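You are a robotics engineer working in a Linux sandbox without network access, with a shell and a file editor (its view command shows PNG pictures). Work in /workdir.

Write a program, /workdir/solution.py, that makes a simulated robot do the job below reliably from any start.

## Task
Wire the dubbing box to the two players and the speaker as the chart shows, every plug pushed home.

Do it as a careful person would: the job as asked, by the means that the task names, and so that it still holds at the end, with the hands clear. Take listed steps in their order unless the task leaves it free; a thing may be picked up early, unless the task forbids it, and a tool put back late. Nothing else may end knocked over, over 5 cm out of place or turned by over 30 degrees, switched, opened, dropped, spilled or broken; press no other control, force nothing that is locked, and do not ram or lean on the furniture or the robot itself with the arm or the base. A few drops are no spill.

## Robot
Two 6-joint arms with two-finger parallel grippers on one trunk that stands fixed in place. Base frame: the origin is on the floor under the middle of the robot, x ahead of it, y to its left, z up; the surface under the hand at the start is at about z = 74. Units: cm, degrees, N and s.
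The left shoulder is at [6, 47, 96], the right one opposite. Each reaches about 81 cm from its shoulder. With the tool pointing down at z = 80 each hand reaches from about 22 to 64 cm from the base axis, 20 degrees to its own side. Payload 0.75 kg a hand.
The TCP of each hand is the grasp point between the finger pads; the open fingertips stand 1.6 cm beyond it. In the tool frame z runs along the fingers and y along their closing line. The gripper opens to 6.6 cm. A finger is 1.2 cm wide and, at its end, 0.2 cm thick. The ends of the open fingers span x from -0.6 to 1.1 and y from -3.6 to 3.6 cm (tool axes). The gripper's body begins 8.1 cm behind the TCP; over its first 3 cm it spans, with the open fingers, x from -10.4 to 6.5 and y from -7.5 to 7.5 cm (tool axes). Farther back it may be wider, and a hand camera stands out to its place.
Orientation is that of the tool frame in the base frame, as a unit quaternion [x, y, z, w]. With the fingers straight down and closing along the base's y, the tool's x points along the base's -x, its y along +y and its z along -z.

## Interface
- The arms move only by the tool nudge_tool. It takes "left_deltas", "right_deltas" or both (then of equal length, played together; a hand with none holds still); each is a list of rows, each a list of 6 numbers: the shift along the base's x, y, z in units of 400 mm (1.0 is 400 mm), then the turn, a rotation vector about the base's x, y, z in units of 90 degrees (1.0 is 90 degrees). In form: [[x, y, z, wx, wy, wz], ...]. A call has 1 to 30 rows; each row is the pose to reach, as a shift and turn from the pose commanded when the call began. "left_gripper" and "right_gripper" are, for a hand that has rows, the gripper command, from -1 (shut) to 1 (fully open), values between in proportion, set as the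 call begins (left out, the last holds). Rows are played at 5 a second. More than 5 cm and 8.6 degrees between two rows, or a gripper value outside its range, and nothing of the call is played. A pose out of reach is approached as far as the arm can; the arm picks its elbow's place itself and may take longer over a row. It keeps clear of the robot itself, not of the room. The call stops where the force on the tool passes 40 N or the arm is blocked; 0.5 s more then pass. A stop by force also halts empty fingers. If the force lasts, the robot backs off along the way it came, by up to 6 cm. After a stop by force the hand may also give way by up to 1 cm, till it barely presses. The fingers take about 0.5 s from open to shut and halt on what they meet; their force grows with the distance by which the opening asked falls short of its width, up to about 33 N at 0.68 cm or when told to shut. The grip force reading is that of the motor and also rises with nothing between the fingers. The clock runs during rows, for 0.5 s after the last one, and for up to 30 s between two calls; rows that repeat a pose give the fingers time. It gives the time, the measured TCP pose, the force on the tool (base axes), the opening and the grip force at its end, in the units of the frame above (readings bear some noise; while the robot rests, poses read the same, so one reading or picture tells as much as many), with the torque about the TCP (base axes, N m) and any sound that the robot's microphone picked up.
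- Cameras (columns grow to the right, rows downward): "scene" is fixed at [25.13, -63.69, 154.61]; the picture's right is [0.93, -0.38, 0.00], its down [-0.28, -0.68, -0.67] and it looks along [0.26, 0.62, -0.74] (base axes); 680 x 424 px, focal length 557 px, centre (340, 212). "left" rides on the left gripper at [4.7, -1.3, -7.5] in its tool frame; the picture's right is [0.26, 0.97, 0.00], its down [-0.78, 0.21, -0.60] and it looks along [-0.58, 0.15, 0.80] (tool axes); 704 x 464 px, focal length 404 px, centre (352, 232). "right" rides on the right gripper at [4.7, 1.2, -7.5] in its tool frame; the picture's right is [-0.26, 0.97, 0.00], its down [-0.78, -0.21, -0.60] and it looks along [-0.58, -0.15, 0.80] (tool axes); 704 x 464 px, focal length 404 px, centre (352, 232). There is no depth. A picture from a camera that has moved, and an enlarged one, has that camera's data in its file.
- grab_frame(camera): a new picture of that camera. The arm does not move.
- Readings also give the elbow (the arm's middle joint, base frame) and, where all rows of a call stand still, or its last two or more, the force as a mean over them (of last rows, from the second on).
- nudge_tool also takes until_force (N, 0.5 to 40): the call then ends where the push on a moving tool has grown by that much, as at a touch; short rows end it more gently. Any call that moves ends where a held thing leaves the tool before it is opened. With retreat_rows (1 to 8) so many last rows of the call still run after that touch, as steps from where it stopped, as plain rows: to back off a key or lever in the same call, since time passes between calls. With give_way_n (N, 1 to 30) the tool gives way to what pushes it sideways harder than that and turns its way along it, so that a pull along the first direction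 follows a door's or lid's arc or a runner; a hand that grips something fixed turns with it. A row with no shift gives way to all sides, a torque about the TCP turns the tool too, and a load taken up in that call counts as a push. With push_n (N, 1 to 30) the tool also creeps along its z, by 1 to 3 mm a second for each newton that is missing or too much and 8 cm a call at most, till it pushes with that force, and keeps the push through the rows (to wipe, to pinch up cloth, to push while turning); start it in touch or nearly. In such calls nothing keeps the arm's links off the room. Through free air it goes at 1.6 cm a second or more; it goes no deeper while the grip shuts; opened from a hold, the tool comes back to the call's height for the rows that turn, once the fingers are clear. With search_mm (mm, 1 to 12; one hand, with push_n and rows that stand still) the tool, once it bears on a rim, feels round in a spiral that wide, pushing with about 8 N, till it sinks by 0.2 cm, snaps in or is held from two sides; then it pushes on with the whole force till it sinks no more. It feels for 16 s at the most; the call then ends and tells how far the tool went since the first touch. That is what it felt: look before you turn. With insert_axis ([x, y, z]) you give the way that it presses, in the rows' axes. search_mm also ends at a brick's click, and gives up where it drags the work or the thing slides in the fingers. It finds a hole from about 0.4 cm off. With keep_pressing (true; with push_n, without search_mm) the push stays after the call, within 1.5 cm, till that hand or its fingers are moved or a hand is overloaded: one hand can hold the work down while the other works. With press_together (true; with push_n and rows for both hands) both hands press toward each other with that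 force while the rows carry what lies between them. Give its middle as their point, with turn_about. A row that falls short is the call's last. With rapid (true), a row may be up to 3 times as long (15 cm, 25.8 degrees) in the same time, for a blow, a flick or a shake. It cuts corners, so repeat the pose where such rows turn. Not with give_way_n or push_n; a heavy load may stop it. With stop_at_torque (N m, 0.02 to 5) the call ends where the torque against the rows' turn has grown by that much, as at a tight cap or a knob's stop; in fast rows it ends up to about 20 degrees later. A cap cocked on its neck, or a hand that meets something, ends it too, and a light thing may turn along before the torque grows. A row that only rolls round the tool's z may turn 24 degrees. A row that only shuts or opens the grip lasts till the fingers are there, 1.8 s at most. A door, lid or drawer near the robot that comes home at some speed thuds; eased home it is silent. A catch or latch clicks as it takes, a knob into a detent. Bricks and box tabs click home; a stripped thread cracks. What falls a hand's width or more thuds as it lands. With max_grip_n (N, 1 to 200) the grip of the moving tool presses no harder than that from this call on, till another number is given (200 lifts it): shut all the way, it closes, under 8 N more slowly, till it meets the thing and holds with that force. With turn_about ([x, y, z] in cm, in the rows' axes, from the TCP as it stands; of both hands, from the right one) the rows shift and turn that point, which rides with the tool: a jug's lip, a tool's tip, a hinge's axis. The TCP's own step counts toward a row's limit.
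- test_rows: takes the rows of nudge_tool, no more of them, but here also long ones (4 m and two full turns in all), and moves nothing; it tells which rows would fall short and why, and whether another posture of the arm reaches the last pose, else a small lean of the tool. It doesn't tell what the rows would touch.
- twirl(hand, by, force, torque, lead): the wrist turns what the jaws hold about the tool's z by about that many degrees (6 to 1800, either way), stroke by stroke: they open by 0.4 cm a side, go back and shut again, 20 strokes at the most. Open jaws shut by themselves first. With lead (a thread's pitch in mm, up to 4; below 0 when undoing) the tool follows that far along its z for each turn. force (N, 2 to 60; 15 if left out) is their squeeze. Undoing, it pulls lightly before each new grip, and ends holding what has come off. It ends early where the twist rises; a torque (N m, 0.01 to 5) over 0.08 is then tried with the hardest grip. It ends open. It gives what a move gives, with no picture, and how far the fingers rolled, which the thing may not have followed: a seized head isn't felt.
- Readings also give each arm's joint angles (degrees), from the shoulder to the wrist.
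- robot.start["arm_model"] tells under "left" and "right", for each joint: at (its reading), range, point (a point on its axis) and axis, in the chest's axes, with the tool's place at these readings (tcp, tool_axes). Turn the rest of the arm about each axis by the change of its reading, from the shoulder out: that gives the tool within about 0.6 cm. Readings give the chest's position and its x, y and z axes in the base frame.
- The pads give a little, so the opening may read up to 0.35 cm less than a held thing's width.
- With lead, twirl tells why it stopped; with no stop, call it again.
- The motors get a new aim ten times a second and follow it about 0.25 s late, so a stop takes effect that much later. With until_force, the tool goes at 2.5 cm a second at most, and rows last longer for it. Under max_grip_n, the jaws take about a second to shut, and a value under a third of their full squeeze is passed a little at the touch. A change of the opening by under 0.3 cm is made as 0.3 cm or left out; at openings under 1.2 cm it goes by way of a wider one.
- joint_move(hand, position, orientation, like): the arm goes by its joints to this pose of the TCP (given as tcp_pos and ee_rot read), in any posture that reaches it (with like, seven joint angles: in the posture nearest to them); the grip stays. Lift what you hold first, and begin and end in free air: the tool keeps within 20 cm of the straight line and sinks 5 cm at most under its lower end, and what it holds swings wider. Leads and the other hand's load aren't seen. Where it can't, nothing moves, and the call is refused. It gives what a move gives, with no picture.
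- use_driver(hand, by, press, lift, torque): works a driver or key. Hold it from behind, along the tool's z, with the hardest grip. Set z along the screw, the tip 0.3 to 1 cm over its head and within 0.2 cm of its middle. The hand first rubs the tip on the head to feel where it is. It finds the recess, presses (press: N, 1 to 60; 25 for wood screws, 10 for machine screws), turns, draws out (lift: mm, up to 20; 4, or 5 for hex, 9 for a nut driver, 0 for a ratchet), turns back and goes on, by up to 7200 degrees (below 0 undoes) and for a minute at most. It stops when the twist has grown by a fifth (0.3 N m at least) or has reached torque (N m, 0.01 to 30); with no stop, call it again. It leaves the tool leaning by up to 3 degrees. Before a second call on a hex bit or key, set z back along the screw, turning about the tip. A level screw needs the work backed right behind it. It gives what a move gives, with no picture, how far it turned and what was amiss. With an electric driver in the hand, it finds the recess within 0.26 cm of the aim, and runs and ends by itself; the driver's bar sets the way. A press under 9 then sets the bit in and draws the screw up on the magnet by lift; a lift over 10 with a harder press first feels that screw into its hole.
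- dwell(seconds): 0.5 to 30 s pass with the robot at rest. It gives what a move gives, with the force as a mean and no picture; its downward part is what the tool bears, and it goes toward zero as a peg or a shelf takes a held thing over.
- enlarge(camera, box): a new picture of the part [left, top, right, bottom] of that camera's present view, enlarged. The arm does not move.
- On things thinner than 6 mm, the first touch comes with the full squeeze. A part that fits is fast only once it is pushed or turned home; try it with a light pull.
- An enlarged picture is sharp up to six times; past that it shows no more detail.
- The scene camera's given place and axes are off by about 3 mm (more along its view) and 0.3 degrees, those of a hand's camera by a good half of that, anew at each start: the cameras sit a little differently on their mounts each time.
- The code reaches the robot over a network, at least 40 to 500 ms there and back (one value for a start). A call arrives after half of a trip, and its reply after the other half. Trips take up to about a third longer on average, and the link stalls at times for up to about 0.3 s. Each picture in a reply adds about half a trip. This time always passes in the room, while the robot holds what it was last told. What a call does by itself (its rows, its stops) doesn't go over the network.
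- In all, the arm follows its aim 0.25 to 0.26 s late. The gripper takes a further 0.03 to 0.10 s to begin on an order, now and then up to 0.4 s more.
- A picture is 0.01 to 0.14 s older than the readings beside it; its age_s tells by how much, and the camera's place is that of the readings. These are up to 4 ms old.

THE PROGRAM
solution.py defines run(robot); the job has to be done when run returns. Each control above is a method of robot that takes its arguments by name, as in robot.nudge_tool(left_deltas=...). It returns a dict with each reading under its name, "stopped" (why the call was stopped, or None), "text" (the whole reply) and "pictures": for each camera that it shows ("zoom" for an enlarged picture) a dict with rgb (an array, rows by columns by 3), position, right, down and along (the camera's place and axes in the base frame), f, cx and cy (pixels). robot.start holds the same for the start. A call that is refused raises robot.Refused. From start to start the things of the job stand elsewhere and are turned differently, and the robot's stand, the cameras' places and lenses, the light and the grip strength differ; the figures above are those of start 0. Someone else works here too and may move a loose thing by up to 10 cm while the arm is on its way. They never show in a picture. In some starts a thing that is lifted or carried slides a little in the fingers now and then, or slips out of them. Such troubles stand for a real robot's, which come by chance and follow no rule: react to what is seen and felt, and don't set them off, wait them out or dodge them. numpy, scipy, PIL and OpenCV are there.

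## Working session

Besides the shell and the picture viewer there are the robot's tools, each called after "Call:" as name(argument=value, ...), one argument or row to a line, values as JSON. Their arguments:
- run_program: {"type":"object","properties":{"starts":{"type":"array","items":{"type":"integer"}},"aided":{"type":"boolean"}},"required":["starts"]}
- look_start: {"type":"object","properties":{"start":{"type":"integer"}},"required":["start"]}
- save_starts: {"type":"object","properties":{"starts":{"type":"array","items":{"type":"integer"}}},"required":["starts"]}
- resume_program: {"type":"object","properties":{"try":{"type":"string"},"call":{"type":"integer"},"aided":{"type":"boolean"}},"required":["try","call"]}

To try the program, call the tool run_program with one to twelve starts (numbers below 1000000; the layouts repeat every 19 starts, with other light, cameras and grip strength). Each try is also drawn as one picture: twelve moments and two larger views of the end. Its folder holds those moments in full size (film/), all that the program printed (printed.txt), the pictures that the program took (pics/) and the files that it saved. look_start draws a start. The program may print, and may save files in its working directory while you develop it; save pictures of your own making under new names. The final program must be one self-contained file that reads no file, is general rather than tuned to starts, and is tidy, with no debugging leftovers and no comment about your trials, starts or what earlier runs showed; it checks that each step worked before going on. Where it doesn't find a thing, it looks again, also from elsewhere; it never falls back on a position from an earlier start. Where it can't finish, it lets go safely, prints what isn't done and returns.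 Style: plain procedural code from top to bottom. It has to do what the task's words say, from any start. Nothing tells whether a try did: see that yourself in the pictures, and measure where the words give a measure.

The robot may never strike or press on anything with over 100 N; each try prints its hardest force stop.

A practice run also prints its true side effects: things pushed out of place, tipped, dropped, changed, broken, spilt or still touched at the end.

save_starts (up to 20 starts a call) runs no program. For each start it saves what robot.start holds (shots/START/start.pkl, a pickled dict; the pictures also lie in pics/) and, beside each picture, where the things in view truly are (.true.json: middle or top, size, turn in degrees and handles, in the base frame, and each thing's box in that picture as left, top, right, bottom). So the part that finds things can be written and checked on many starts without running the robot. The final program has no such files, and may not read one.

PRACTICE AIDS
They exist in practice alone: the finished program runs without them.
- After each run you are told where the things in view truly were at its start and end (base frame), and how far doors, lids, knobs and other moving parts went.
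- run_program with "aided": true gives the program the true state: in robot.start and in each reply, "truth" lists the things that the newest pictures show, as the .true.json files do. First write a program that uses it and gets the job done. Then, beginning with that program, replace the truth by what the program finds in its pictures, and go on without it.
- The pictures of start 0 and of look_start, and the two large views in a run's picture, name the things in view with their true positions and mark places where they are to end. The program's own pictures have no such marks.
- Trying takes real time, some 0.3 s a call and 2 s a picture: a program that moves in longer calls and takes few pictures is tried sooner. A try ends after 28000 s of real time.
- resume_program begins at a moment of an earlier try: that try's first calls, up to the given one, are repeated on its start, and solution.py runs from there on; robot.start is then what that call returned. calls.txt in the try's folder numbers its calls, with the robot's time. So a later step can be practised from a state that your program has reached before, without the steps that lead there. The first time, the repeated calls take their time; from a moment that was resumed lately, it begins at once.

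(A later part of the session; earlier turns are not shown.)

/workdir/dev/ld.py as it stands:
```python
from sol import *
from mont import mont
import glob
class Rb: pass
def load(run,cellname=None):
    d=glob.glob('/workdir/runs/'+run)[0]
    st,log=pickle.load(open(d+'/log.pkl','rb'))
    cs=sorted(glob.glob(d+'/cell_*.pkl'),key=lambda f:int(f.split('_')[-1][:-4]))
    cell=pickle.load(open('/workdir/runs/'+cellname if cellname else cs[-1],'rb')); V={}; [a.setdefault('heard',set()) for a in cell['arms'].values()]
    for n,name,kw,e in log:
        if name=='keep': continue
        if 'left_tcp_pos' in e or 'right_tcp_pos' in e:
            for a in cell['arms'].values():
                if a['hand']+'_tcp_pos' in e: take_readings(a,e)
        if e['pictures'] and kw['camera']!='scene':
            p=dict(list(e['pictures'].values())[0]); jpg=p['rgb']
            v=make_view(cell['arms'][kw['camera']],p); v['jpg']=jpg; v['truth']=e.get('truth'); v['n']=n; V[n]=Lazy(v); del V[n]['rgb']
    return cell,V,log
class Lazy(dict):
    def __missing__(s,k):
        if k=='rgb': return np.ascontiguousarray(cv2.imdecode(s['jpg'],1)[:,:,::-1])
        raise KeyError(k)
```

```bash
cd /workdir && cat src/p7_job.py && cat src/p1_arm.py
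```

```text
# ---------------------------------------------------------------- the job

# The wiring chart: each lead's two sockets. The leads are listed in the order in which they are laid.
CHART = {"red": ("tape RIGHT", "port 1"), "yellow": ("video VIDEO", "port 6"), "white": ("tape LEFT", "port 2"),
         "blue": ("video LEFT", "port 5"), "orange": ("video RIGHT", "port 4"), "green": ("speaker INPUT", "port 3")}

# Poses of the left hand from which it surveys the units (x, y, z, heading, lean, roll); the right hand's are mirrored.
SURVEY = [(28, 38, 97, 0, 10, 0), (28, 25, 100, -40, 0, 0), (30, 20, 92, -45, 25, 0),
          (31, 2, 92, -15, 20, -30), (30, 10, 95, 35, 10, 0), (30, 22, 90, 0, 25, 15)]

# Nothing new is begun after so many seconds, or once an arm has so often run into something unforeseen.
TIME_LIMIT, BUMP_LIMIT = 3000, 8
MOST_SLIDE = 4.5    # how far a unit may be left from where it stood


def must_stop(cell):
    return any(arm["clock"] > TIME_LIMIT or arm["bumps"] >= BUMP_LIMIT for arm in cell["arms"].values())


def survey(cell):
    """Look at the units from several sides with both hands; find the sockets and the arms' errors."""
    arms = cell["arms"].values()
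    for arm in arms:
        arm["parked"] = move(arm, parking_pose(arm), step=3.5, opening=FULL_OPENING)
    for change in ((0, 0, 0, 0, 0, 0), (3, 5, 1, 8, 4, 0), (-2, -4, 3, -5, -6, 0)):
        for arm in arms:
            for pose in np.add(SURVEY, change) * [1, arm["side"], 1, arm["side"], 1, arm["side"]]:
                move(arm, (pose[:3], tool_frame(*np.radians(pose[3:]))), step=3.5)
                view = look(arm)
                cell["views"].append(dict(view, collars=find_collars(view)))
            arm["parked"] = move(arm, parking_pose(arm), step=3.5)
            arm["cast"] = white_balance(cell["views"][-len(SURVEY):])
        found = calibrate(cell) and np.bincount(SOCKET_UNIT, cell["sightings"]).min() >= 2
        if "fit" in cell: D("survey", found, "table", cell["table"], cell["sightings"], (cell["units"] * [1, 1, 57.3]).ravel(), cell["fit"][1].mean())  #DBG
        if found:
            return True
    return False


def look_over_table(cell):
    """Note where the plugs of all leads lie."""
    for view in sweep(cell, [np.array([middle_line(cell), y, cell["table"]]) for y in (26, -26)]):
        for colour, spots in cell["last seen"].items():
            for plug in find_lying(cell, view, colour):
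                if plug["sureness"] > 0.82 and all(np.linalg.norm((plug["middle"] - spot)[:2]) > 1.6 for spot in spots):
                    spots.append(plug["middle"])
        if all(len(spots) >= 2 for spots in cell["last seen"].values()):
            break
    D("overview", {colour: len(spots) for colour, spots in cell["last seen"].items()})  #DBG


def confirm(cell, plan, sockets):
    """Look closely at the chosen plug with the hand that is to take it, and plan anew. None if it is not there."""
    for only in (False, True):
        if plan["cost"] == np.inf:
            break
        arm = plan["arm"]
        plug = look_closely(cell, arm, plan["plug"], plan["grasp"][1])
        plan = plug and plan_move(cell, [plug], sockets, [arm["hand"]] if only else HANDS)
        if plan is None or plan["arm"] is arm:
            break
    return plan


def carry_out(cell, plan):
    """Take a plug and plug it in, or lay it down where it can be taken better."""
    arm, plug, k = plan["arm"], plan["plug"], plan["socket"]
    if pick_up(cell, arm, plug, *plan["grasp"]) and plan["direct"] and plug_in(cell, arm, k):
        if not cell["plugged"][k]:
            press_home(cell, k, plug["colour"])
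    elif not arm["held"]:
        cell["tried"].append(plug["middle"])
    else:
        cell["slips"] += plan["direct"]
        if not lay_down(cell, arm, plan):
            D(" LOST")  #DBG
            cell["slips"] += not plan["direct"]
        cell["last seen"][plug["colour"]].append(tool_pose(arm)[0])
        let_go(arm)


def wire_lead(cell, colour, heading):
    """Plug in the ends of one lead that are still loose; heading is the side from which they are looked for."""
    mirages, hauls, tugs = [], 0, 0
    cell.update(tried=[], slips=0, snags=0)
    for _ in range(14):
        SAVE(cell)  #DBG
        if cell["slips"] + cell["snags"] > tugs:    # a tug on the cord may have moved its plugged end, or that unit
            tugs = cell["slips"] + cell["snags"]
            for k in set(cell["wiring"][colour]) & set(cell["plugged"]):
                press_home(cell, k, colour)
        sockets = [k for k in cell["wiring"][colour] if k not in cell["plugged"]]
        if not sockets or must_stop(cell):
            return
        plugs = find_plugs(cell, colour, len(sockets), mirages, heading)
        if not plugs:
            hauls += 1
            if hauls > 4 or not haul_in(cell, colour, mirages):
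                return
            mirages.clear()
            continue
        first = plan_move(cell, plugs, sockets)
        if first is None:
            return
        cell["last seen"][colour] = [plug["middle"] for plug in sorted(plugs, key=lambda plug: plug is first["plug"])]
        plan = confirm(cell, first, sockets)
        if plan: D(" PLAN", colour, plan["arm"]["hand"], "direct" if plan["direct"] else "for " + plan["plugger"]["hand"], SOCKET_NAME[plan["socket"]], np.degrees(plan["grasp"]), plan["cost"])  #DBG
        if plan is None:
            mirages.append(first["plug"])
        elif plan["cost"] == np.inf or tries(cell, plan["plug"]["middle"]) % 3 == 2:
            cell["tried"].append(plan["plug"]["middle"])
            if not tow(cell, plan["plug"]) and tries(cell, plan["plug"]["middle"]) % 2 == 0:
                haul_in(cell, colour)
        else:
            carry_out(cell, plan)


def check_plugs(cell):
    """Look at every plug that is in, press it home if it is not, and see to it that its unit stands near its place."""
    colour_of = {k: colour for colour, sockets in cell["wiring"].items() for k in sockets}
    for k in sorted(cell["plugged"]):
        press_home(cell, k, colour_of[k])
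        slid = (cell["sockets"][k] - cell["first places"][k]) @ socket_axes(cell, k)
        if cell["plugged"].get(k) and slid[0] > 3 and np.linalg.norm(slid) > MOST_SLIDE and SOCKET_UNIT[k] not in cell["drawn"]:
            cell["drawn"].append(SOCKET_UNIT[k])
            draw_back(cell, k, colour_of[k])
            press_home(cell, k, colour_of[k])


def left_to_do(cell):
    return ["%s lead in %s" % (colour, SOCKET_NAME[k]) for colour, sockets in cell["wiring"].items() for k in sockets
            if not cell["plugged"].get(k)]


def run(robot):
    # "plugged" tells, for each socket that holds a plug, whether the plug is home.
    cell = {"arms": {hand: new_arm(robot, hand) for hand in HANDS}, "table": TABLE_HEIGHT, "views": [], "plugged": {},
            "wiring": {colour: [SOCKET_NAME.index(name) for name in names] for colour, names in CHART.items()},
            "last seen": {colour: [] for colour in CHART}, "pressed": [], "drawn": []}
    if not survey(cell):
        print("Not done: the sockets were not found, so nothing is wired.")
        return
    cell["first places"] = cell["sockets"]
    look_over_table(cell)
    for colour in ("red", "yellow", "white"):
        wire_lead(cell, colour, 0.0)
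    unweave(cell, "green", ["blue", "orange"])
    arms = cell["arms"].values()
    for heading in np.radians([0, 45, -45] * 2):
        for colour in CHART:
            if not any("pop" in arm["heard"] for arm in arms):      # a plug that pops out is seen to first
                wire_lead(cell, colour, heading)
        D("ROUND", left_to_do(cell))  #DBG
        for arm in arms:
            arm["heard"].clear()
        check_plugs(cell)
        if must_stop(cell) or not left_to_do(cell) and not any("pop" in arm["heard"] for arm in arms):
            break
    for arm in arms:
        if not arm["parked"] and not park(cell, arm):
            shift_tool(arm, 12 * UP)
    D("END", left_to_do(cell), "cpu", time.process_time())  #DBG
    print("Not done: " + ", ".join(left_to_do(cell)) if left_to_do(cell) else "All twelve plugs are home.")
"""Wires the dubbing box to the two players and the speaker.

The hand cameras first survey the sockets, which also shows each arm's joint and camera errors. Then, lead by
lead, each plug is found, picked up, measured in the fingers, lined up with its socket and pushed in till it snaps.
Plugs that lie badly are towed or laid down anew. At the end every socket is looked at once more.
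"""
from itertools import product

import cv2
import numpy as np
from scipy import ndimage
from scipy.optimize import least_squares
from scipy.signal import find_peaks
from scipy.spatial.transform import Rotation

HANDS = ("left", "right")
SIDE = {"left": 1, "right": -1}
UP = np.array([0.0, 0.0, 1.0])

# The arm: lengths in cm, joint limits in the angles that forward() takes.
UPPER_ARM, FOREARM, HAND_LENGTH = 30.58, 30.0, 19.97
JOINT_LOW = np.radians([-120, -80, 29, -125, 14, -168])
JOINT_HIGH = np.radians([120, 79, 155, 125, 117, 168])
FULL_OPENING = 6.6
STIFFNESS = 100 * np.degrees([1.5, 4.0, 4.6, 0.72, 1.7, 0.4])    # N cm for each radian


# ---------------------------------------------------------------- geometry

def unit(v):
    v = np.asarray(v, float)
    return v / np.linalg.norm(v, axis=-1, keepdims=True)


def turn_matrix(vector):
    return Rotation.from_rotvec(vector).as_matrix()


def turn_vector(matrix):
    return Rotation.from_matrix(matrix).as_rotvec()


def about(axis, angle):
    """Rotation matrices about the x (0), y (1) or z (2) axis."""
    angle = np.asarray(angle, float)
    i, j = (axis + 1) % 3, (axis + 2) % 3
    m = np.zeros(angle.shape + (3, 3))
    m[..., axis, axis] = 1
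    m[..., i, i] = m[..., j, j] = np.cos(angle)
    m[..., j, i] = np.sin(angle)
    m[..., i, j] = -np.sin(angle)
    return m


def wrap(angle):
    return (angle + np.pi) % (2 * np.pi) - np.pi


def level(heading):
    return np.stack([np.cos(heading), np.sin(heading), np.zeros_like(heading)], -1)


def bearing(direction):
    return np.arctan2(direction[1], direction[0])


def tool_frame(heading, lean, roll=0.0):
    """Tool axes over a level line: the fingers lean forward along it and are rolled about it."""
    return about(2, heading) @ about(0, roll) @ about(1, np.pi - lean)


def forward(arm, q):
    """TCP and tool axes for joint angles (any number of postures at once)."""
    upper = about(2, q[..., 0]) @ about(1, q[..., 1])
    fore = upper @ about(1, q[..., 2])
    tool = fore @ about(2, q[..., 3]) @ about(1, q[..., 4]) @ about(2, q[..., 5])
    reach = UPPER_ARM * upper[..., 2] + FOREARM * fore[..., 2] + HAND_LENGTH * tool[..., 2]
    return arm["shoulder"] + reach, tool


def inverse(arm, p, axes, near=None):
    """Joint angles for a tool pose; out of reach, those of the stretched arm."""
    wrist = p - HAND_LENGTH * axes[:, 2] - arm["shoulder"]
    out = np.hypot(wrist[0], wrist[1])
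    span = np.clip(np.hypot(out, wrist[2]), 1.0, UPPER_ARM + FOREARM - 1e-6)
    swing = np.arctan2(wrist[1], wrist[0])
    lift = np.arctan2(out, wrist[2]) - np.arccos((UPPER_ARM**2 + span**2 - FOREARM**2) / (2 * UPPER_ARM * span))
    bend = np.arccos((span**2 - UPPER_ARM**2 - FOREARM**2) / (2 * UPPER_ARM * FOREARM))
    m = (about(2, swing) @ about(1, lift + bend)).T @ axes
    q = np.array([swing, lift, bend, np.arctan2(m[1, 2], m[0, 2]),
                  np.arccos(np.clip(m[2, 2], -1, 1)), np.arctan2(m[2, 1], -m[2, 0])])
    if near is not None:
        flipped = np.r_[q[:3], wrap(q[3] + np.pi), -q[4], wrap(q[5] + np.pi)]
        if np.abs(flipped - near).sum() < np.abs(q - near).sum():
            return flipped
    return q


def jacobian(arm, q, point=(0, 0, 0)):
    """Shift (cm) and turn of a point of the tool for each radian of each joint."""
    p, axes = forward(arm, q + 1e-5 * np.vstack([np.zeros(6), np.eye(6)]))
    p = p + axes @ np.asarray(point, float)
    return np.hstack([p[1:] - p[0], turn_vector(axes[1:] @ axes[0].T)]).T / 1e-5


# ---------------------------------------------------------------- arms and cameras

def camera_axes(picture):
    axes = np.stack([picture["right"], picture["down"], picture["along"]], 1)
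    return Rotation.from_matrix(axes).as_matrix()


def new_arm(robot, hand):
    """All that is known about one arm. Its joint and camera errors are measured later."""
    model, picture = robot.start["arm_model"][hand], robot.start["pictures"][hand]
    chest = np.array(robot.start["chest position"])
    tool = Rotation.from_matrix(np.array(model["tool_axes"]).T).as_matrix()
    arm = {"robot": robot, "hand": hand, "side": SIDE[hand], "shoulder": chest + model["point"][1],
           "eye": tool.T @ (picture["position"] - chest - model["tcp"]),
           "eye_axes": tool.T @ camera_axes(picture), "error": np.zeros(12),
           "f": picture["f"], "size": np.array(picture["rgb"].shape[1::-1]),
           "load": np.zeros(6), "held": None, "parked": False, "heard": set(), "bumps": 0, "trim": np.zeros(2)}
    take_readings(arm, robot.start)
    arm["aim"] = arm["read"]
    return arm


def take_readings(arm, reply):
    hand = arm["hand"]
    read = np.array(reply[hand + "_joint angles"])[[0, 1, 3, 4, 5, 6]]
    rough = np.radians(read * [-arm["side"], 1, 1, -arm["side"], 1, -arm["side"]])
    axes = Rotation.from_quat(reply[hand + "_ee_rot"]).as_matrix()
    arm["read"] = inverse(arm, np.array(reply[hand + "_tcp_pos"]), axes, rough)
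    arm["force"] = np.array(reply.get(hand + "_mean force", reply[hand + "_force"]))
    arm["torque"] = np.array(reply[hand + "_torque"])
    arm["opening"] = reply[hand + "_opening"]
    arm["stopped"], arm["clock"] = reply["stopped"], reply["clock"]
    arm["heard"] |= {sound for sound in ("snap", "pop") if sound in reply["text"]}
    arm["told"] = reply["text"]  #DBG


def joints(arm):
    return arm["read"] + arm["error"][:6]


def tool_pose(arm):
    return forward(arm, joints(arm))


def eye_pose(arm, read, error):
    """Where the hand's camera truly is at these joint readings."""
    p, axes = forward(arm, read + error[:6])
    return p + axes @ (arm["eye"] + error[6:9]), axes @ turn_matrix(error[9:]) @ arm["eye_axes"]


def place_view(view):
    arm = view["arm"]
    view["at"], view["axes"] = eye_pose(arm, view["read"], arm["error"])
    view["tool"] = forward(arm, view["read"] + arm["error"][:6])
    return view


def make_view(arm, picture):
    axes = camera_axes(picture) @ arm["eye_axes"].T
    read = inverse(arm, picture["position"] - axes @ arm["eye"], axes, arm["read"])
    return place_view({"arm": arm, "read": read, "rgb": picture["rgb"], "f": picture["f"], "opening": arm["opening"],
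                       "centre": np.array([picture["cx"], picture["cy"]]) - 0.5})


def look(arm):
    return make_view(arm, arm["robot"].grab_frame(camera=arm["hand"])["pictures"][arm["hand"]])


def look_enlarged(arm, spot, times):
    """An enlarged picture of what lies round a spot."""
    at, axes = eye_pose(arm, arm["read"], arm["error"])
    half = arm["size"] / (2 * times)
    pixel = project({"at": at, "axes": axes, "f": arm["f"], "centre": arm["size"] / 2}, spot)
    pixel = np.clip(pixel, half, arm["size"] - half)
    box = [int(round(edge)) for edge in np.r_[pixel - half, pixel + half]]
    return make_view(arm, arm["robot"].enlarge(camera=arm["hand"], box=box)["pictures"]["zoom"])


def project(view, points):
    local = (np.asarray(points) - view["at"]) @ view["axes"]
    return view["centre"] + view["f"] * local[..., :2] / np.maximum(local[..., 2:], 0.05)


def sample(image, pixels):
    """The image's values at fractional pixels; zero outside it."""
    flat = np.clip(pixels, -9, 9999).reshape(pixels.shape[0], -1, 2).astype(np.float32)
    return cv2.remap(image, flat, None, cv2.INTER_LINEAR).reshape(pixels.shape[:-1] + image.shape[2:])


# ---------------------------------------------------------------- moving

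def play(arm, q):
    """By how much friction holds each joint back; it grows with the arm's reach."""
    out = np.linalg.norm((forward(arm, q)[0] - arm["shoulder"])[:2])
    return np.radians([0.26, 0.35 + 0.0092 * out, 0.15 + 0.004 * out, 0.08, 0.06, 0.2])


def gone_limp(arm, lag):
    """Whether the motors pull far less than they would at this lag: an overloaded arm may drop its aim without notice."""
    torques = -np.r_[arm["force"], 100 * arm["torque"]] @ jacobian(arm, arm["read"])
    strain = STIFFNESS @ lag**2
    return strain > 25 and torques @ lag < 0.35 * strain


def drive(arm, aims, opening=None, touching=False, **options):
    """Send the motors' aim through these joint angles, and keep track of how far the joints trail it."""
    hand, before = arm["hand"], arm["read"]
    p, axes = forward(arm, np.vstack([arm["aim"], aims]))
    rows = np.hstack([(p[1:] - p[0]) / 40, turn_vector(axes[1:] @ axes[0].T) / (np.pi / 2)])
    options[hand + "_deltas"] = rows.round(7).tolist()
    if opening is not None:
        options[hand + "_gripper"] = float(np.clip(2 * opening / FULL_OPENING - 1, -1, 1))
    try:
        take_readings(arm, arm["robot"].nudge_tool(**options))
        arm["bumps"] += bool(arm["stopped"]) and not arm["load"].any() and "until_force" not in options
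    except arm["robot"].Refused:
        D("   !! REFUSED", traceback.format_exc()[-80:])  #DBG
        arm["stopped"] = "refused"
    moved, lag = arm["read"] - before, aims[-1] - arm["read"]
    notes = [l for l in arm["told"].split("\n") if not l.startswith(("left", "right", "chest", "clock", "stops so"))]  #DBG
    if notes: D("   !!", hand, notes, tool_pose(arm)[0])  #DBG
    if arm["load"].any() and gone_limp(arm, lag):
        D("   !! limp", np.degrees(lag), arm["force"], arm["stopped"])  #DBG
        arm["stopped"] = "limp"
    if arm["stopped"]:
        lag = arm["load"] = np.zeros(6)
    elif not touching:
        sliding, slack = np.clip(moved / np.radians(0.15), -1, 1) ** 3, play(arm, arm["read"])
        expected = sliding * slack + (1 - np.abs(sliding)) * np.clip(lag, -slack, slack)
        trust = 0.6 - 0.25 * np.abs(sliding) + np.abs(moved).max() / np.radians(40)
        lag += np.minimum(trust, 1) * (expected - lag)
    arm["aim"] = arm["read"] + lag
    return not arm["stopped"]


def grip(arm, opening, **options):
    return drive(arm, [arm["aim"]] * 2, opening, touching=True, **options)


def in_rows(arm, first, last):
    """The aims that lead from one to another in steps no longer than a row may be."""
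    p, axes = forward(arm, np.array([first, last]))
    length = max(np.linalg.norm(p[1] - p[0]) / 4.7, np.linalg.norm(turn_vector(axes[1] @ axes[0].T)) / 0.14)
    return list(np.linspace(first, last, int(length) + 2)[1:])


def follow(arm, postures, load=None, **options):
    """Move through true postures, the first being the present one, leading each joint by its friction.

    load is the further lead that makes the tool press on something; it changes evenly along the way."""
    lead = np.clip((arm["aim"] - arm["load"] - arm["read"]) / play(arm, postures[0]), -1, 1)
    loads = np.linspace(arm["load"], np.zeros(6) if load is None else load, len(postures))
    aims = [arm["aim"]]
    for before, q, pressing in zip(postures, postures[1:], loads[1:]):
        lead = np.clip(lead + (q - before) / np.radians(0.025), -1, 1)
        if len(aims) == 1:
            aims += in_rows(arm, aims[0], arm["read"] + lead * play(arm, before) + loads[0])
        aims += in_rows(arm, aims[-1], q - arm["error"][:6] + lead * play(arm, q) + pressing)
    aims, arm["load"] = aims[1:] + aims[-1:], loads[-1]
    return all(drive(arm, aims[first:first + 30], touching=load is not None or first + 30 < len(aims), **options)
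               for first in range(0, len(aims), 30))


def move(arm, *poses, step=2.0, **options):
    """Move the tool along straight lines through the poses."""
    postures = [joints(arm)]
    p, axes = tool_pose(arm)
    for goal, goal_axes in poses:
        shift, turn = goal - p, turn_vector(goal_axes @ axes.T)
        count = int(max(np.linalg.norm(shift) / step, np.linalg.norm(turn) / np.radians(6))) + 1
        for part in np.arange(1, count + 1) / count:
            postures.append(inverse(arm, p + part * shift, turn_matrix(part * turn) @ axes, postures[-1]))
        p, axes = goal, goal_axes
    return follow(arm, postures, **options)


def shift_tool(arm, shift, **options):
    p, axes = tool_pose(arm)
    return move(arm, (p + shift, axes), **options)


def lead_for(arm, point, force):
    """How far the motors' aim must lead the joints for a point of the tool to press with this force."""
    return force @ jacobian(arm, joints(arm), point)[:3] / STIFFNESS


def ease_off(arm):
    """Take the push off. After a hard push a small step comes first, which shows whether the arm still holds its aim."""
    if np.linalg.norm(arm["force"]) > 30:
        drive(arm, [0.92 * arm["aim"] + 0.08 * arm["read"]], touching=True)
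    arm["load"] = np.zeros(6)
    drive(arm, in_rows(arm, arm["aim"], arm["read"]) + [arm["read"]], touching=True)
```

```bash
cd /workdir && grep -n -E "inspect|pressed|HOME|sleeve|above|drawn|limp|STOP|stop" runs/055_start279/dbg.txt | cut -c1-220 | tail -70
```

```text
637:[919 1617s]    !! limp [-0.1 -1.06 -3.9 -3.51 -1.54 -0.16] [-0.5 2.1 1.2] stopped in row 3 (right hand): the force on the tool passed its limit at 40 N (the readings are from after the stop); the commanded pose is no
639:[920 1618s]   pressed False 0.66
640:[924 1624s]   inspect video LEFT False empty [] gap 0.28 match 0.88 rim 0.62 [-0.1 0.1 -0.15] [1. -0.03 0.]
641:[926 1628s]   above 0.3 0.93 0.69 -20.0 1.55
643:[929 1633s]   sleeve r [-0.02 0.01 0.03] 0.57 0.3
651:[937 1645s]    !! right ['stopped in row 3 (right hand): the force on the tool passed its limit at 40 N (the readings are from after the stop); the commanded pose is now the measured one'] [47.33 -42.38 78.64]
652:[937 1645s]    !! limp [-0.72 -0.93 -3.44 -3.05 -1.13 -0.45] [0.5 1.9 2.6] stopped in row 3 (right hand): the force on the tool passed its limit at 40 N (the readings are from after the stop); the commanded pose is n
654:[938 1646s]   pressed False 0.67
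655:[942 1653s]   inspect video LEFT False empty [] gap 0.28 match 0.92 rim 0.63 [-0.1 0.08 -0.13] [1. -0.03 0.01]
656:[944 1655s]   inspect video RIGHT True empty [] gap 0.0 match 1.0 rim 0.92 [0.06 0.05 -0.] [1. -0. -0.01]
658:[947 1661s]   inspect speaker INPUT True empty [] gap -0.02 match 1.0 rim 0.99 [0.33 0.05 -0.16] [1. -0.01 0.04]
659:[949 1664s]   inspect tape LEFT True empty [] gap 0.0 match 0.98 rim 0.99 [-0.13 -0.04 0.24] [1. 0.01 -0.03]
660:[951 1667s]   inspect tape RIGHT True empty [] gap -0.05 match 1.0 rim 1.0 [0.23 0.03 -0.11] [1. -0.01 0.04]
661:[954 1675s]   inspect port 1 True empty [] gap 0.05 match 1.0 rim 0.99 [0.04 0.03 0.02] [1. 0. -0.01]
662:[956 1677s]   inspect port 2 True empty [] gap -0.07 match 1.0 rim 0.99 [-0.11 0.09 0.35] [1. -0.01 0.01]
663:[958 1679s]   inspect port 3 True empty [] gap 0.03 match 1.0 rim 0.99 [0.1 0.01 -0.02] [1. 0. -0.02]
664:[960 1682s]   inspect port 4 True empty [] gap 0.0 match 1.0 rim 0.99 [0.01 0.05 0.07] [1. -0. -0.03]
665:[962 1684s]   inspect port 5 True empty [] gap 0.03 match 1.0 rim 0.99 [0.15 0.01 -0.07] [1. -0. -0.02]
666:[964 1686s]   inspect port 6 True empty [] gap 0.0 match 1.0 rim 0.99 [0.02 0.03 0.08] [1. -0. -0.03]
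667:[966 1688s]   inspect video VIDEO True empty [] gap 0.03 match 1.0 rim 0.92 [0.03 0.07 -0.03] [1. -0. -0.]
668:[968 1691s]   inspect video LEFT False empty [] gap 0.25 match 0.9 rim 0.64 [-0.14 0.1 -0.09] [1. -0.03 0.01]
669:[970 1693s]   inspect video RIGHT True empty [] gap 0.0 match 1.0 rim 0.93 [0.05 0.05 0.01] [1. -0. -0.01]
671:[973 1700s]   inspect speaker INPUT True empty [] gap -0.02 match 1.0 rim 0.99 [0.31 0.02 -0.16] [1. -0.01 0.04]
672:[975 1703s]   inspect tape LEFT True empty [] gap 0.0 match 0.96 rim 0.99 [-0.13 -0.05 0.24] [1. 0. -0.04]
673:[977 1705s]   inspect tape RIGHT True empty [] gap -0.05 match 1.0 rim 1.0 [0.25 0.01 -0.09] [1. -0.01 0.04]
674:[980 1713s]   inspect port 1 True empty [] gap 0.05 match 1.0 rim 1.0 [0.05 0.03 0.03] [1. -0. -0.02]
675:[982 1715s]   inspect port 2 True empty [] gap -0.02 match 1.0 rim 0.99 [-0.09 0.09 0.34] [1. -0.01 -0.]
676:[984 1718s]   inspect port 3 True empty [] gap 0.03 match 1.0 rim 0.99 [0.12 0.01 -0.02] [1. 0.01 -0.03]
677:[986 1720s]   inspect port 4 True empty [] gap 0.0 match 1.0 rim 0.99 [0.04 0.05 0.05] [1. -0. -0.03]
678:[988 1722s]   inspect port 5 True empty [] gap 0.03 match 1.0 rim 0.99 [0.13 0.03 -0.07] [1. -0. -0.02]
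679:[990 1724s]   inspect port 6 True empty [] gap 0.0 match 1.0 rim 0.99 [0.03 0.03 0.09] [1. -0. -0.03]
680:[992 1727s]   inspect video VIDEO True empty [] gap 0.03 match 1.0 rim 0.91 [0.04 0.07 -0.02] [1. -0. -0.]
681:[994 1729s]   inspect video LEFT False empty [] gap 0.25 match 0.9 rim 0.62 [-0.1 0.09 -0.13] [1. -0.02 0.02]
682:[996 1732s]   inspect video RIGHT True empty [] gap 0.0 match 1.0 rim 0.92 [0.08 0.04 -0.01] [1. -0. -0.01]
684:[999 1738s]   inspect speaker INPUT True empty [] gap -0.02 match 1.0 rim 0.99 [0.3 0.04 -0.18] [1. -0.01 0.04]
685:[1001 1741s]   inspect tape LEFT True empty [] gap 0.0 match 1.0 rim 0.99 [-0.11 -0.06 0.22] [1. 0. -0.02]
686:[1003 1743s]   inspect tape RIGHT True empty [] gap -0.05 match 1.0 rim 1.0 [0.23 0.03 -0.12] [1. -0.01 0.04]
688:[1007 1753s]   inspect port 1 True empty [] gap 0.03 match 1.0 rim 0.99 [0.07 0.03 -0.01] [1. 0. -0.]
689:[1009 1755s]   inspect port 2 True empty [] gap -0.07 match 1.0 rim 0.99 [-0.13 0.1 0.38] [1. -0.01 0.01]
690:[1011 1758s]   inspect port 3 True empty [] gap 0.03 match 1.0 rim 0.99 [0.13 0. -0.06] [1. 0.01 -0.02]
691:[1013 1760s]   inspect port 4 True empty [] gap 0.0 match 1.0 rim 0.99 [0.06 0.02 0.07] [1. -0. -0.02]
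692:[1015 1762s]   inspect port 5 True empty [] gap 0.03 match 1.0 rim 0.99 [0.13 0.03 -0.05] [1. -0.01 -0.02]
693:[1017 1764s]   inspect port 6 True empty [] gap 0.0 match 1.0 rim 0.99 [0.05 0.03 0.05] [1. -0. -0.03]
694:[1019 1766s]   inspect video VIDEO True empty [] gap 0.03 match 1.0 rim 0.92 [0.05 0.06 -0.01] [1. -0. -0.]
695:[1021 1769s]   inspect video LEFT False empty [] gap 0.28 match 0.94 rim 0.57 [-0.15 0.08 -0.11] [1. -0.03 0.]
696:[1023 1771s]   inspect video RIGHT True empty [] gap 0.0 match 1.0 rim 0.93 [0.05 0.05 0.01] [1. -0. -0.01]
698:[1026 1777s]   inspect speaker INPUT True empty [] gap 0.0 match 1.0 rim 0.99 [0.32 0.02 -0.18] [1. -0.01 0.03]
699:[1028 1780s]   inspect tape LEFT True empty [] gap 0.0 match 1.0 rim 0.99 [-0.08 -0.04 0.18] [1. 0. -0.02]
700:[1030 1783s]   inspect tape RIGHT True empty [] gap -0.05 match 1.0 rim 1.0 [0.27 0.06 -0.12] [1. -0.01 0.04]
701:[1033 1790s]   inspect port 1 True empty [] gap 0.05 match 1.0 rim 1.0 [0.04 0.05 0.] [1. -0. -0.02]
702:[1035 1793s]   inspect port 2 True empty [] gap -0.07 match 1.0 rim 0.99 [-0.06 0.07 0.33] [1. -0.01 0.01]
703:[1037 1795s]   inspect port 3 True empty [] gap 0.0 match 1.0 rim 0.99 [0.13 0. -0.04] [1. 0.01 -0.01]
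704:[1039 1797s]   inspect port 4 True empty [] gap 0.0 match 1.0 rim 0.99 [0.04 0.03 0.08] [1. -0. -0.03]
705:[1041 1799s]   inspect port 5 True empty [] gap 0.03 match 1.0 rim 0.99 [0.11 0.01 -0.05] [1. -0. -0.02]
706:[1043 1802s]   inspect port 6 True empty [] gap 0.0 match 1.0 rim 0.99 [0.05 0.03 0.06] [1. -0. -0.03]
707:[1045 1804s]   inspect video VIDEO True empty [] gap 0.03 match 1.0 rim 0.92 [0.03 0.06 -0.05] [1. -0. -0.]
708:[1047 1806s]   inspect video LEFT False empty [] gap 0.25 match 0.92 rim 0.65 [-0.11 0.09 -0.11] [1. -0.03 0.02]
709:[1049 1809s]   inspect video RIGHT True empty [] gap 0.0 match 1.0 rim 0.92 [0.05 0.05 -0.02] [1. -0. -0.01]
711:[1052 1815s]   inspect speaker INPUT True empty [] gap 0.0 match 1.0 rim 0.98 [0.39 0.04 -0.25] [1. -0.01 0.04]
712:[1054 1818s]   inspect tape LEFT True empty [] gap 0.0 match 1.0 rim 0.99 [-0.07 -0.06 0.17] [1. 0. -0.02]
713:[1056 1821s]   inspect tape RIGHT True empty [] gap -0.05 match 1.0 rim 1.0 [0.26 0.03 -0.13] [1. -0.01 0.04]
714:[1059 1828s]   inspect port 1 True empty [] gap 0.05 match 1.0 rim 1.0 [0.02 0.03 0.02] [1. 0. -0.01]
715:[1061 1831s]   inspect port 2 True empty [] gap -0.07 match 1.0 rim 0.99 [-0.1 0.1 0.37] [1. -0.02 0.]
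716:[1063 1833s]   inspect port 3 True empty [] gap 0.0 match 1.0 rim 0.99 [0.11 0.01 -0.01] [1. 0. -0.02]
717:[1065 1835s]   inspect port 4 True empty [] gap 0.0 match 1.0 rim 0.99 [0.04 0.03 0.06] [1. -0. -0.03]
718:[1067 1838s]   inspect port 5 True empty [] gap 0.03 match 1.0 rim 0.99 [0.12 0.04 -0.08] [1. -0. -0.02]
719:[1069 1840s]   inspect port 6 True empty [] gap 0.0 match 1.0 rim 0.99 [0.04 0.02 0.06] [1. -0. -0.03]
720:[1071 1842s]   inspect video VIDEO True empty [] gap 0.05 match 1.0 rim 0.92 [0.04 0.06 -0.] [1. -0. -0.]
721:[1073 1845s]   inspect video LEFT False empty [] gap 0.28 match 0.9 rim 0.64 [-0.13 0.09 -0.11] [1. -0.03 0.01]
722:[1075 1847s]   inspect video RIGHT True empty [] gap 0.0 match 1.0 rim 0.92 [0.05 0.06 -0.01] [1. -0. -0.01]
```

```bash
cd /workdir; grep -n "video LEFT" runs/055_start279/dbg.txt | cut -c1-200 | head -20
```

```text
310:[455 791s]  PLAN blue right direct video LEFT [31. 0. 0.] 2.97
321:[471 825s]  PLAN blue right direct video LEFT [31. 0. 0.] 19.15
329:[487 862s]  PLAN blue right direct video LEFT [25. 0. 0.] 2.4
337:[500 887s]   collar video LEFT [-0.09 0.12 0.14] 0.96 roll 5.0 cost 1.44 [5. 33. 108. 8. 24. -1.]
367:[530 931s]   inspect video LEFT False empty [] gap 0.45 match 0.92 rim 0.72 [-0.43 0.1 0.04] [1. -0.01 -0.01]
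384:[550 962s]   inspect video LEFT False empty [] gap 0.35 match 0.92 rim 0.65 [-0.23 0.1 -0.08] [1. -0.03 -0.]
400:[569 992s]   inspect video LEFT False empty [] gap 0.28 match 0.88 rim 0.66 [-0.17 0.1 -0.08] [1. -0.03 -0.01]
417:[589 1023s]   inspect video LEFT False empty [] gap 0.25 match 0.88 rim 0.65 [-0.14 0.1 -0.1] [1. -0.03 0.01]
613:[881 1559s] ROUND ['blue lead in video LEFT']
624:[905 1595s]   inspect video LEFT False empty [] gap 0.3 match 0.9 rim 0.62 [-0.1 0.1 -0.14] [1. -0.03 0.01]
640:[924 1624s]   inspect video LEFT False empty [] gap 0.28 match 0.88 rim 0.62 [-0.1 0.1 -0.15] [1. -0.03 0.]
655:[942 1653s]   inspect video LEFT False empty [] gap 0.28 match 0.92 rim 0.63 [-0.1 0.08 -0.13] [1. -0.03 0.01]
657:[944 1655s] ROUND ['blue lead in video LEFT']
668:[968 1691s]   inspect video LEFT False empty [] gap 0.25 match 0.9 rim 0.64 [-0.14 0.1 -0.09] [1. -0.03 0.01]
670:[970 1693s] ROUND ['blue lead in video LEFT']
681:[994 1729s]   inspect video LEFT False empty [] gap 0.25 match 0.9 rim 0.62 [-0.1 0.09 -0.13] [1. -0.02 0.02]
683:[996 1732s] ROUND ['blue lead in video LEFT']
695:[1021 1769s]   inspect video LEFT False empty [] gap 0.28 match 0.94 rim 0.57 [-0.15 0.08 -0.11] [1. -0.03 0.]
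697:[1023 1771s] ROUND ['blue lead in video LEFT']
708:[1047 1806s]   inspect video LEFT False empty [] gap 0.25 match 0.92 rim 0.65 [-0.11 0.09 -0.11] [1. -0.03 0.02]
```

```bash
cd /workdir && sed -n 305,420p runs/055_start279/dbg.txt | cut -c1-190
```

```text
[447 779s]     push 17.0 [0.73 -0.08 -0.01] [-24.27 -6.14 4.] 1.16 [1.06 0.06] [-0. -0. 2.]
[448 780s]     push 17.0 [0.75 -0.07 -0.02] [-23.38 -4.03 4.5] 1.16 [1.7 0.17] [-1. -0. 2.]
[449 781s]   HOME right blue 7 0 True [1.44 0.01 -0.06]
[453 787s]  found blue 1 [([29.3, -25.8, 74.4] 81, 0.94)] 
[455 791s]   close 0.0 [([29.3, -25.7, 74.64] 81, 0.93)] 
[455 791s]  PLAN blue right direct video LEFT [31. 0. 0.] 2.97
[455 791s]   clutter [0.07 0. 0.29 0.01] pin [0.14 0.06]
[457 796s]   pick refit [-0.02 -0.02 0.06] h 0.51 pitch -0.01 0.93 0.9
[459 800s]   down [-0.35 -0.23 -0.16] 0.32 [-3.1 -1.6 10.5]
[462 804s]   held [0.03 0.01 1.44] lean 30.19 skew 0.0 match 0.88 open 1.19
[462 804s]   stray [0. 0. 0. 0. 0.19 0.]
[464 808s]   held [0.01 0. 1.47] lean 29.79 skew -0.0 match 0.88 open 1.2
[464 808s]   stray [0. 0. 0. 0. 0.19 0.]
[464 808s]   CAUGHT
[469 821s]  found blue 1 [([29., -25.4, 74.6] 86, 0.93)] 
[471 825s]   close 0.0 [([29.11, -25.35, 74.7] 86, 0.91)] 
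[471 825s]  PLAN blue right direct video LEFT [31. 0. 0.] 19.15
[473 831s]   tow 45 0.37 2
[473 831s]   pull 0.72 [28.68 -29.81 74.79] [6.89 -5.79 0.]
[476 839s]   down [-0.01 0.08 -0.19] 0.19 [-0.1 -0.3 3.]
[477 840s]   cord grip [-0.04 0.05 0.14] 0.21 [1.21 -0.56 3.33]
[480 848s]   towed 0.34 [6.65 -5.71 0.94]
[485 856s]  found blue 1 [([32.1, -32.6, 74.6] 136, 0.9)] 
[487 862s]   close 0.0 [([32.06, -32.46, 74.63] 137, 0.91)] 
[487 862s]  PLAN blue right direct video LEFT [25. 0. 0.] 2.4
[487 862s]   clutter [0.15 0.02 0.37 0.01] pin [0.1 0.11]
[489 865s]   pick refit [0. -0.03 0.05] h 0.49 pitch 0.02 0.83 0.88
[491 869s]   down [-0.08 -0. -0.17] 0.19 [2.2 0.8 2.5]
[494 873s]   held [-0.4 -0.05 1.72] lean 14.11 skew 0.01 match 0.72 open 1.16
[494 873s]   stray [0. 0. 0. 0. 0. 0.]
[494 873s]   carry [34. -34. 107.] [33. -42. 102.] [44. -42. 81.]
[499 887s]   held [-0.23 0.01 1.58] lean 23.68 skew 0.01 match 0.68 open 1.16
[500 887s]   collar video LEFT [-0.09 0.12 0.14] 0.96 roll 5.0 cost 1.44 [5. 33. 108. 8. 24. -1.]
[501 890s]     hover [-0.89 0.03 0.52]
[502 891s]     hover [-1. -0.07 -0.13]
[503 892s]     hover [-0.74 -0.03 0.19]
[504 894s]     hover [-0.53 0.04 -0.2]
[505 895s]     hover [-0.15 -0.03 0.25]
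[505 895s]     trim [0.01 0.07] [-0.01 0.18]
[506 897s]     hover [-1.03 -0.05 0.32]
[507 898s]     hover [-1.07 -0.07 0.1]
[508 900s]     hover [-0.86 0.09 -0.04]
[509 901s]     hover [-0.53 -0.02 -0.02]
[510 902s]     hover [-0.23 -0.11 -0.]
[510 902s]     trim [0.01 -0.] [-0.09 -0.07]
[511 904s]     hover [-1.01 0.09 0.42]
[512 905s]     hover [-0.99 0.14 0.05]
[513 907s]     hover [-0.69 0.07 0.03]
[514 908s]     hover [-0.52 -0.13 0.1]
[515 910s]     hover [-0.25 0.08 0.06]
[515 910s]     trim [0.05 0.03] [0.1 -0.01]
[516 911s]     enter 0 [-0.05 -0.01 0.02] [-6.29 -1.35 2.2]
[517 913s]     enter 1 [0.36 -0. -0.06] [-6.1 -0.54 1.4]
[518 914s]     enter 3 [0.52 -0.05 -0.1] [-7.6 0.44 3.1]
[519 916s]     enter 6 [0.58 -0.04 -0.08] [-10.5 -0.38 -0.3]
[520 917s]     push 5.0 [0.07 0.02 -0.02] [-11.21 0.92 5.] 1.16 [0. 0.] [0. -0. -0.]
[521 919s]     push 8.0 [0.26 0.02 -0.01] [-12. 0.21 3.2] 1.16 [-0.13 0.15] [1. -0. -0.]
[522 920s]     push 11.0 [0.43 0. -0.04] [-17. 0.48 2.3] 1.16 [-0.3 0.22] [1. -0. -0.]
[523 922s]     push 14.0 [0.44 -0. -0.04] [-18.49 -1.13 2.6] 1.16 [-0.31 0.54] [0. -0. 0.]
[524 923s]     push 17.0 [0.48 0.01 -0.05] [-18. -0.33 2.5] 1.16 [-0.29 0.86] [1. -0. -0.]
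[525 924s]     push 20.0 [0.5 -0.01 -0.07] [-26.5 0.41 2.] 1.16 [-0.38 1.26] [0. -1. -0.]
[526 926s]   HOME right blue 10 0 False [1.09 -0.03 -0.1]
[530 931s]   inspect video LEFT False empty [] gap 0.45 match 0.92 rim 0.72 [-0.43 0.1 0.04] [1. -0.01 -0.01]
[532 935s]   above 0.48 0.89 0.77 -20.0 1.55
[534 939s]   down [-0.26 0.08 -0.14] 0.19 [-1.1 0.9 3.9]
[535 940s]   sleeve r [-0.25 0.1 -0.12] 0.67 0.48
[536 942s]     push 9.0 [0.02 -0.02 -0.] [-14.21 0.39 3.9] 0.67 [0. 0.] [0. 0. -0.]
[537 943s]     push 12.0 [0.03 -0.04 -0.03] [-15.14 1.47 5.1] 0.66 [0.16 0.] [-0. -0. 0.]
[538 944s]     push 15.0 [0.06 -0.09 -0.06] [-16.41 0.44 2.3] 0.67 [0.48 0.24] [-0. -0. 0.]
[539 946s]     push 18.0 [0.11 -0.1 -0.08] [-23.54 -2.92 6.3] 0.67 [1.21 0.71] [-0. -0. 1.]
[540 947s]     push 21.0 [0.21 -0.04 -0.09] [-25.87 -1.47 3.9] 0.66 [2.02 1.34] [-0. -0. 1.]
[541 949s]     push 24.0 [0.25 -0.02 -0.08] [-31.08 -1.38 2.] 0.66 [2.36 2.04] [-1. -0. 2.]
[542 950s]     push 27.0 [0.31 -0.03 -0.07] [-32.84 -2.92 3.1] 0.67 [2.53 2.66] [-1. -0. 2.]
[543 952s]     push 30.0 [0.34 -0.03 -0.06] [-34.58 -1.26 3.9] 0.67 [2.79 3.19] [-1. -0. 3.]
[544 953s]     push 33.0 [0.36 -0.03 -0.06] [-35.12 0.33 3.3] 0.67 [3.05 3.64] [-2. -0. 3.]
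[545 955s]    !! right ['stopped in row 3 (right hand): the force on the tool passed its limit at 44 N (the readings are from after the stop); the commanded pose is now the measured one'] [4
[545 955s]    !! limp [-0.74 -1.18 -4.27 -3.63 -1.58 -0.69] [-0.2 1.2 1.1] stopped in row 3 (right hand): the force on the tool passed its limit at 44 N (the readings are from after the stop
[545 955s]     push 36.0 [0.29 -0.07 -0.12] [-0.23 1.2 1.1] 0.69 [3.32 4.08] [-2. -0. 4.]
[546 956s]   pressed False 0.69
[550 962s]   inspect video LEFT False empty [] gap 0.35 match 0.92 rim 0.65 [-0.23 0.1 -0.08] [1. -0.03 -0.]
[552 966s]   above 0.33 0.91 0.73 -20.0 1.55
[554 970s]   down [0.01 0.03 -0.14] 0.1 [0.8 0.6 3.]
[555 971s]   sleeve r [0.06 -0. -0.1] 0.53 0.33
[556 972s]     push 9.0 [0.04 0. -0.01] [-15.62 -2.61 1.3] 0.53 [0. 0.] [0. 0. 0.]
[557 974s]     push 12.0 [0.05 0. -0.02] [-20.48 -1.07 4.] 0.53 [-0.02 0.09] [0. 0. 0.]
[558 975s]     push 15.0 [0.06 -0.01 -0.02] [-22.17 -1.42 3.5] 0.53 [-0.04 0.27] [-0. 0. 0.]
[559 977s]     push 18.0 [0.07 -0.02 -0.03] [-26.64 -2.17 7.6] 0.53 [0.02 0.44] [-0. 1. 1.]
[560 978s]     push 21.0 [0.08 -0.02 -0.04] [-29.87 -1.37 9.4] 0.53 [0.16 0.7] [-1. 1. 1.]
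[561 980s]     push 24.0 [0.09 -0.03 -0.05] [-31.4 -0.62 7.] 0.53 [0.29 1.03] [-1. 1. 2.]
[562 981s]     push 27.0 [0.1 -0.04 -0.03] [-36.95 -2.1 5.7] 0.55 [0.51 1.44] [-1. 1. 3.]
[563 982s]     push 30.0 [0.27 -0.05 -0.01] [-35.4 -0.45 6.6] 0.57 [0.8 1.69] [-2. 1. 3.]
[564 984s]    !! right ['stopped in row 3 (right hand): the force on the tool passed its limit at 40 N (the readings are from after the stop); the commanded pose is now the measured one'] [4
[564 984s]    !! limp [-1.13 -0.77 -3.55 -3.88 -0.93 1.16] [1. 1.3 -0.1] stopped in row 3 (right hand): the force on the tool passed its limit at 40 N (the readings are from after the stop);
[564 984s]     push 33.0 [0.32 -0.05 -0.02] [0.96 1.33 -0.1] 0.63 [1.24 1.77] [-2. 2. 5.]
[565 985s]   pressed False 0.63
[569 992s]   inspect video LEFT False empty [] gap 0.28 match 0.88 rim 0.66 [-0.17 0.1 -0.08] [1. -0.03 -0.01]
[571 995s]   above 0.3 0.91 0.69 -20.0 1.55
[573 999s]   down [-0. 0.02 0.07] -0.06 [-2.5 -0.7 3.7]
[574 1001s]   sleeve r [-0.03 -0. 0.08] 0.57 0.3
[575 1002s]     push 9.0 [0.03 -0.04 -0.05] [-18.87 -1.21 7.] 0.57 [0. 0.] [-0. 0. 0.]
[576 1003s]     push 12.0 [0.04 -0.04 -0.06] [-23.33 -2.65 6.9] 0.57 [0.31 0.4] [-0. 0. 0.]
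[577 1005s]     push 15.0 [0.05 -0.05 -0.06] [-24.96 -1.7 8.1] 0.57 [0.61 0.88] [-1. 0. 0.]
[578 1006s]     push 18.0 [0.07 -0.06 -0.07] [-27.17 -1.48 8.9] 0.57 [1. 1.36] [-1. 1. 1.]
[579 1008s]     push 21.0 [0.07 -0.05 -0.07] [-33.01 -3.26 5.9] 0.57 [1.45 1.93] [-1. 1. 1.]
[580 1009s]     push 24.0 [0.1 -0.03 -0.07] [-31.46 -1.61 5.8] 0.59 [1.82 2.49] [-2. 1. 2.]
[581 1011s]     push 27.0 [0.15 -0.02 -0.05] [-35.25 -2.14 6.4] 0.6 [2.04 3.05] [-2. 1. 3.]
[582 1012s]     push 30.0 [0.29 -0. 0.01] [-34.44 -2.31 2.6] 0.64 [2.17 3.44] [-2. 1. 3.]
[583 1014s]     push 33.0 [0.37 0.03 0.03] [-39.81 -3.28 3.3] 0.66 [2.2 3.35] [-3. 1. 4.]
[584 1015s]    !! right ['stopped in row 3 (right hand): the force on the tool passed its limit at 42 N (the readings are from after the stop); the commanded pose is now the measured one'] [
[584 1015s]    !! limp [-1.15 -1.11 -4.03 -4.04 -1.24 -0.23] [1.4 1. 0.1] stopped in row 3 (right hand): the force on the tool passed its limit at 42 N (the readings are from after the stop)
[584 1015s]     push 36.0 [0.33 -0.03 -0.02] [1.37 1.04 0.1] 0.67 [1.98 3.09] [-3. 1. 4.]
[585 1016s]   pressed False 0.67
[589 1023s]   inspect video LEFT False empty [] gap 0.25 match 0.88 rim 0.65 [-0.14 0.1 -0.1] [1. -0.03 0.01]
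[591 1026s]   above 0.28 0.91 0.7 -20.0 1.55
[594 1032s]   down [0.04 0.07 -0.] -0.04 [0.4 1.4 4.7]
[595 1033s]   sleeve r [0.16 -0.03 0.06] 0.53 0.28
```

```bash
cd /workdir && cat dev/vv.py | head -40; cat src/p4_plugs.py | sed -n '/^def find_standing/,$p' | head -80
```

```text
import sys; sys.path.insert(0,'/workdir/dev')
from ld import *
run=sys.argv[1]; cols=int(sys.argv[2]); cell,V,log=load(run)
ns=[]
for a in sys.argv[3:]:
    if '-' in a: lo,hi=map(int,a.split('-')); ns+=[n for n in V if lo<=n<=hi]
    else: ns.append(int(a))
w=1500//cols; h=w*464//704; T=[]
for n in ns:
    t=cv2.resize(V[n]['rgb'][:,:,::-1],(w,h),interpolation=cv2.INTER_AREA); cv2.putText(t,f"{n} {V[n]['arm']['hand'][0]}",(3,16),0,0.6,(0,255,255),2); T.append(t)
while len(T)%cols: T.append(T[0]*0)
cv2.imwrite('/workdir/view/m.png',np.vstack([np.hstack(T[i:i+cols]) for i in range(0,len(T),cols)])); print(ns)
def find_standing(cell, view, k, colour, asides=(0, 0.5, -0.5)):
    """The plug that stands in a socket, with the gap between its body and the collar. It is sought so far aside."""
    view["light collar"] = SOCKET_SHADE[k] > 0      # a white plug's front doesn't show against it
    signal, grey = colour_signal(view, colour)
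    axes, home = socket_axes(cell, k), seated_middle(cell, k)

    def prior(middle, axis):
        return np.r_[(middle - home)[2] / 0.25, axis @ axes[:, 1:] / [0.15, 0.06]]

    plug = best_fit([(view, signal)], colour, prior, [(home + axes @ [into, aside, 0], axes[:, 0])
                                                      for aside in asides for into in (0, -0.6, 0.6, -1.2, 1.3)])
    gaps = np.arange(-0.3, 1.5, 0.025)
    eye = (view["at"] - plug["middle"]) @ axes
    angles = np.arctan2(eye[2], eye[1]) + np.linspace(-1.4, 1.4, 41)
    spokes = np.stack([np.cos(angles), np.sin(angles)], 1) @ axes[:, 1:].T
    centres = plug["middle"] + (BODY_FRONT + gaps)[:, None, None] * plug["axis"]
    inner, outer = (sample(grey, project(view, centres + (COLLAR_RADIUS + d) * spokes)) for d in (-0.06, 0.06))
    rim = np.tanh(SOCKET_SHADE[k] * np.log((inner + 8) / (outer + 8)) / 0.35).mean(1)
    deeper = 0.1 * (view["light collar"] and colour != "white")     # a light collar's rim reads so much deeper than its face
    return dict(plug, gap=gaps[np.argmax(ndimage.gaussian_filter1d(rim, 1.5))] - deeper, rim=rim.max())


def measure_held(arm):
    """Look at the plug in the fingers and note how it sits there. Returns the picture, or None if the plug is not there."""
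    held = arm["held"]
    p, axes = tool_pose(arm)
    view = look_enlarged(arm, p + axes @ held["middle"], 1.7)
    p, axes = view["tool"]
    sights = [(view, colour_signal(view, held["colour"])[0])]

    def prior(middle, axis):
        axis = axis @ axes * np.sign(axis @ axes @ held["axis"])
        return np.r_[((middle - p) @ axes - held["middle"] * [1, 0, 1]) / [0.6, 0.2, 0.4],
                     (axis - held["axis"] * [1, 0, 1]) / [0.25, 0.02, 0.25]]

    guesses = [(p + axes @ (held["middle"] + slide * held["axis"]), axes @ about(1, tilt) @ held["axis"])
               for slide in (0, 0.6, -0.6) for tilt in (0, 0.25, -0.25)]
    best = best_fit(sights, held["colour"], prior, guesses + [reversed_plug(*guesses[0])])
    if best["match"] > 0.5:
        arm["held"] = dict(held, middle=(best["middle"] - p) @ axes, axis=best["axis"] @ axes, match=best["match"])
    D("  held", arm["held"]["middle"], "lean", np.degrees(lean_of(arm["held"])), "skew", arm["held"]["axis"][1], "match", best["match"], "open", arm["opening"])  #DBG
    return view if best["match"] > 0.6 else None


def caught_cord(cell, view, held):
    """Whether a cord hangs at the fingertips beside the held plug; there it shows thicker than it would on the table."""
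    p, axes = view["tool"]
    pixels = np.dstack(np.indices(view["rgb"].shape[:2])[::-1])

    def scale(point):
        return view["f"] / ((p + axes @ point - view["at"]) @ view["axes"][:, 2])

    def around(point, radius):
        return np.linalg.norm(pixels - project(view, p + axes @ point), axis=2) < radius * scale(point)

    tips, shares = np.array([0.7, 0, 1.8]), {colour: colour_share(cell, view, colour) for colour in COLOURS}
    plug = np.any([around(held["middle"] + s * held["axis"], 0.72) for s in np.linspace(SLEEVE_END - 1, BODY_FRONT, 14)], 0)
    signal = colour_signal(view, held["colour"])[0]
    shares[held["colour"]] *= ~plug & (signal > 0.4 * np.median(signal[around(held["middle"], 0.5)]))   # no sheen on the fingers
    widths = np.array([half_widths(share)[around(tips, 1.5)].max() for share in shares.values()]) / scale(tips)
    D("  stray", widths)  #DBG
    return widths.max() > (0.88 if held["match"] > 0.7 else 0.65) * CORD_RADIUS
```

```bash
cd /workdir && python3 dev/vv.py 055_start279 3 494 499 500 530 532 550 552 589 968
```

```text
[494, 499, 500, 530, 532, 550, 552, 589, 968]
```

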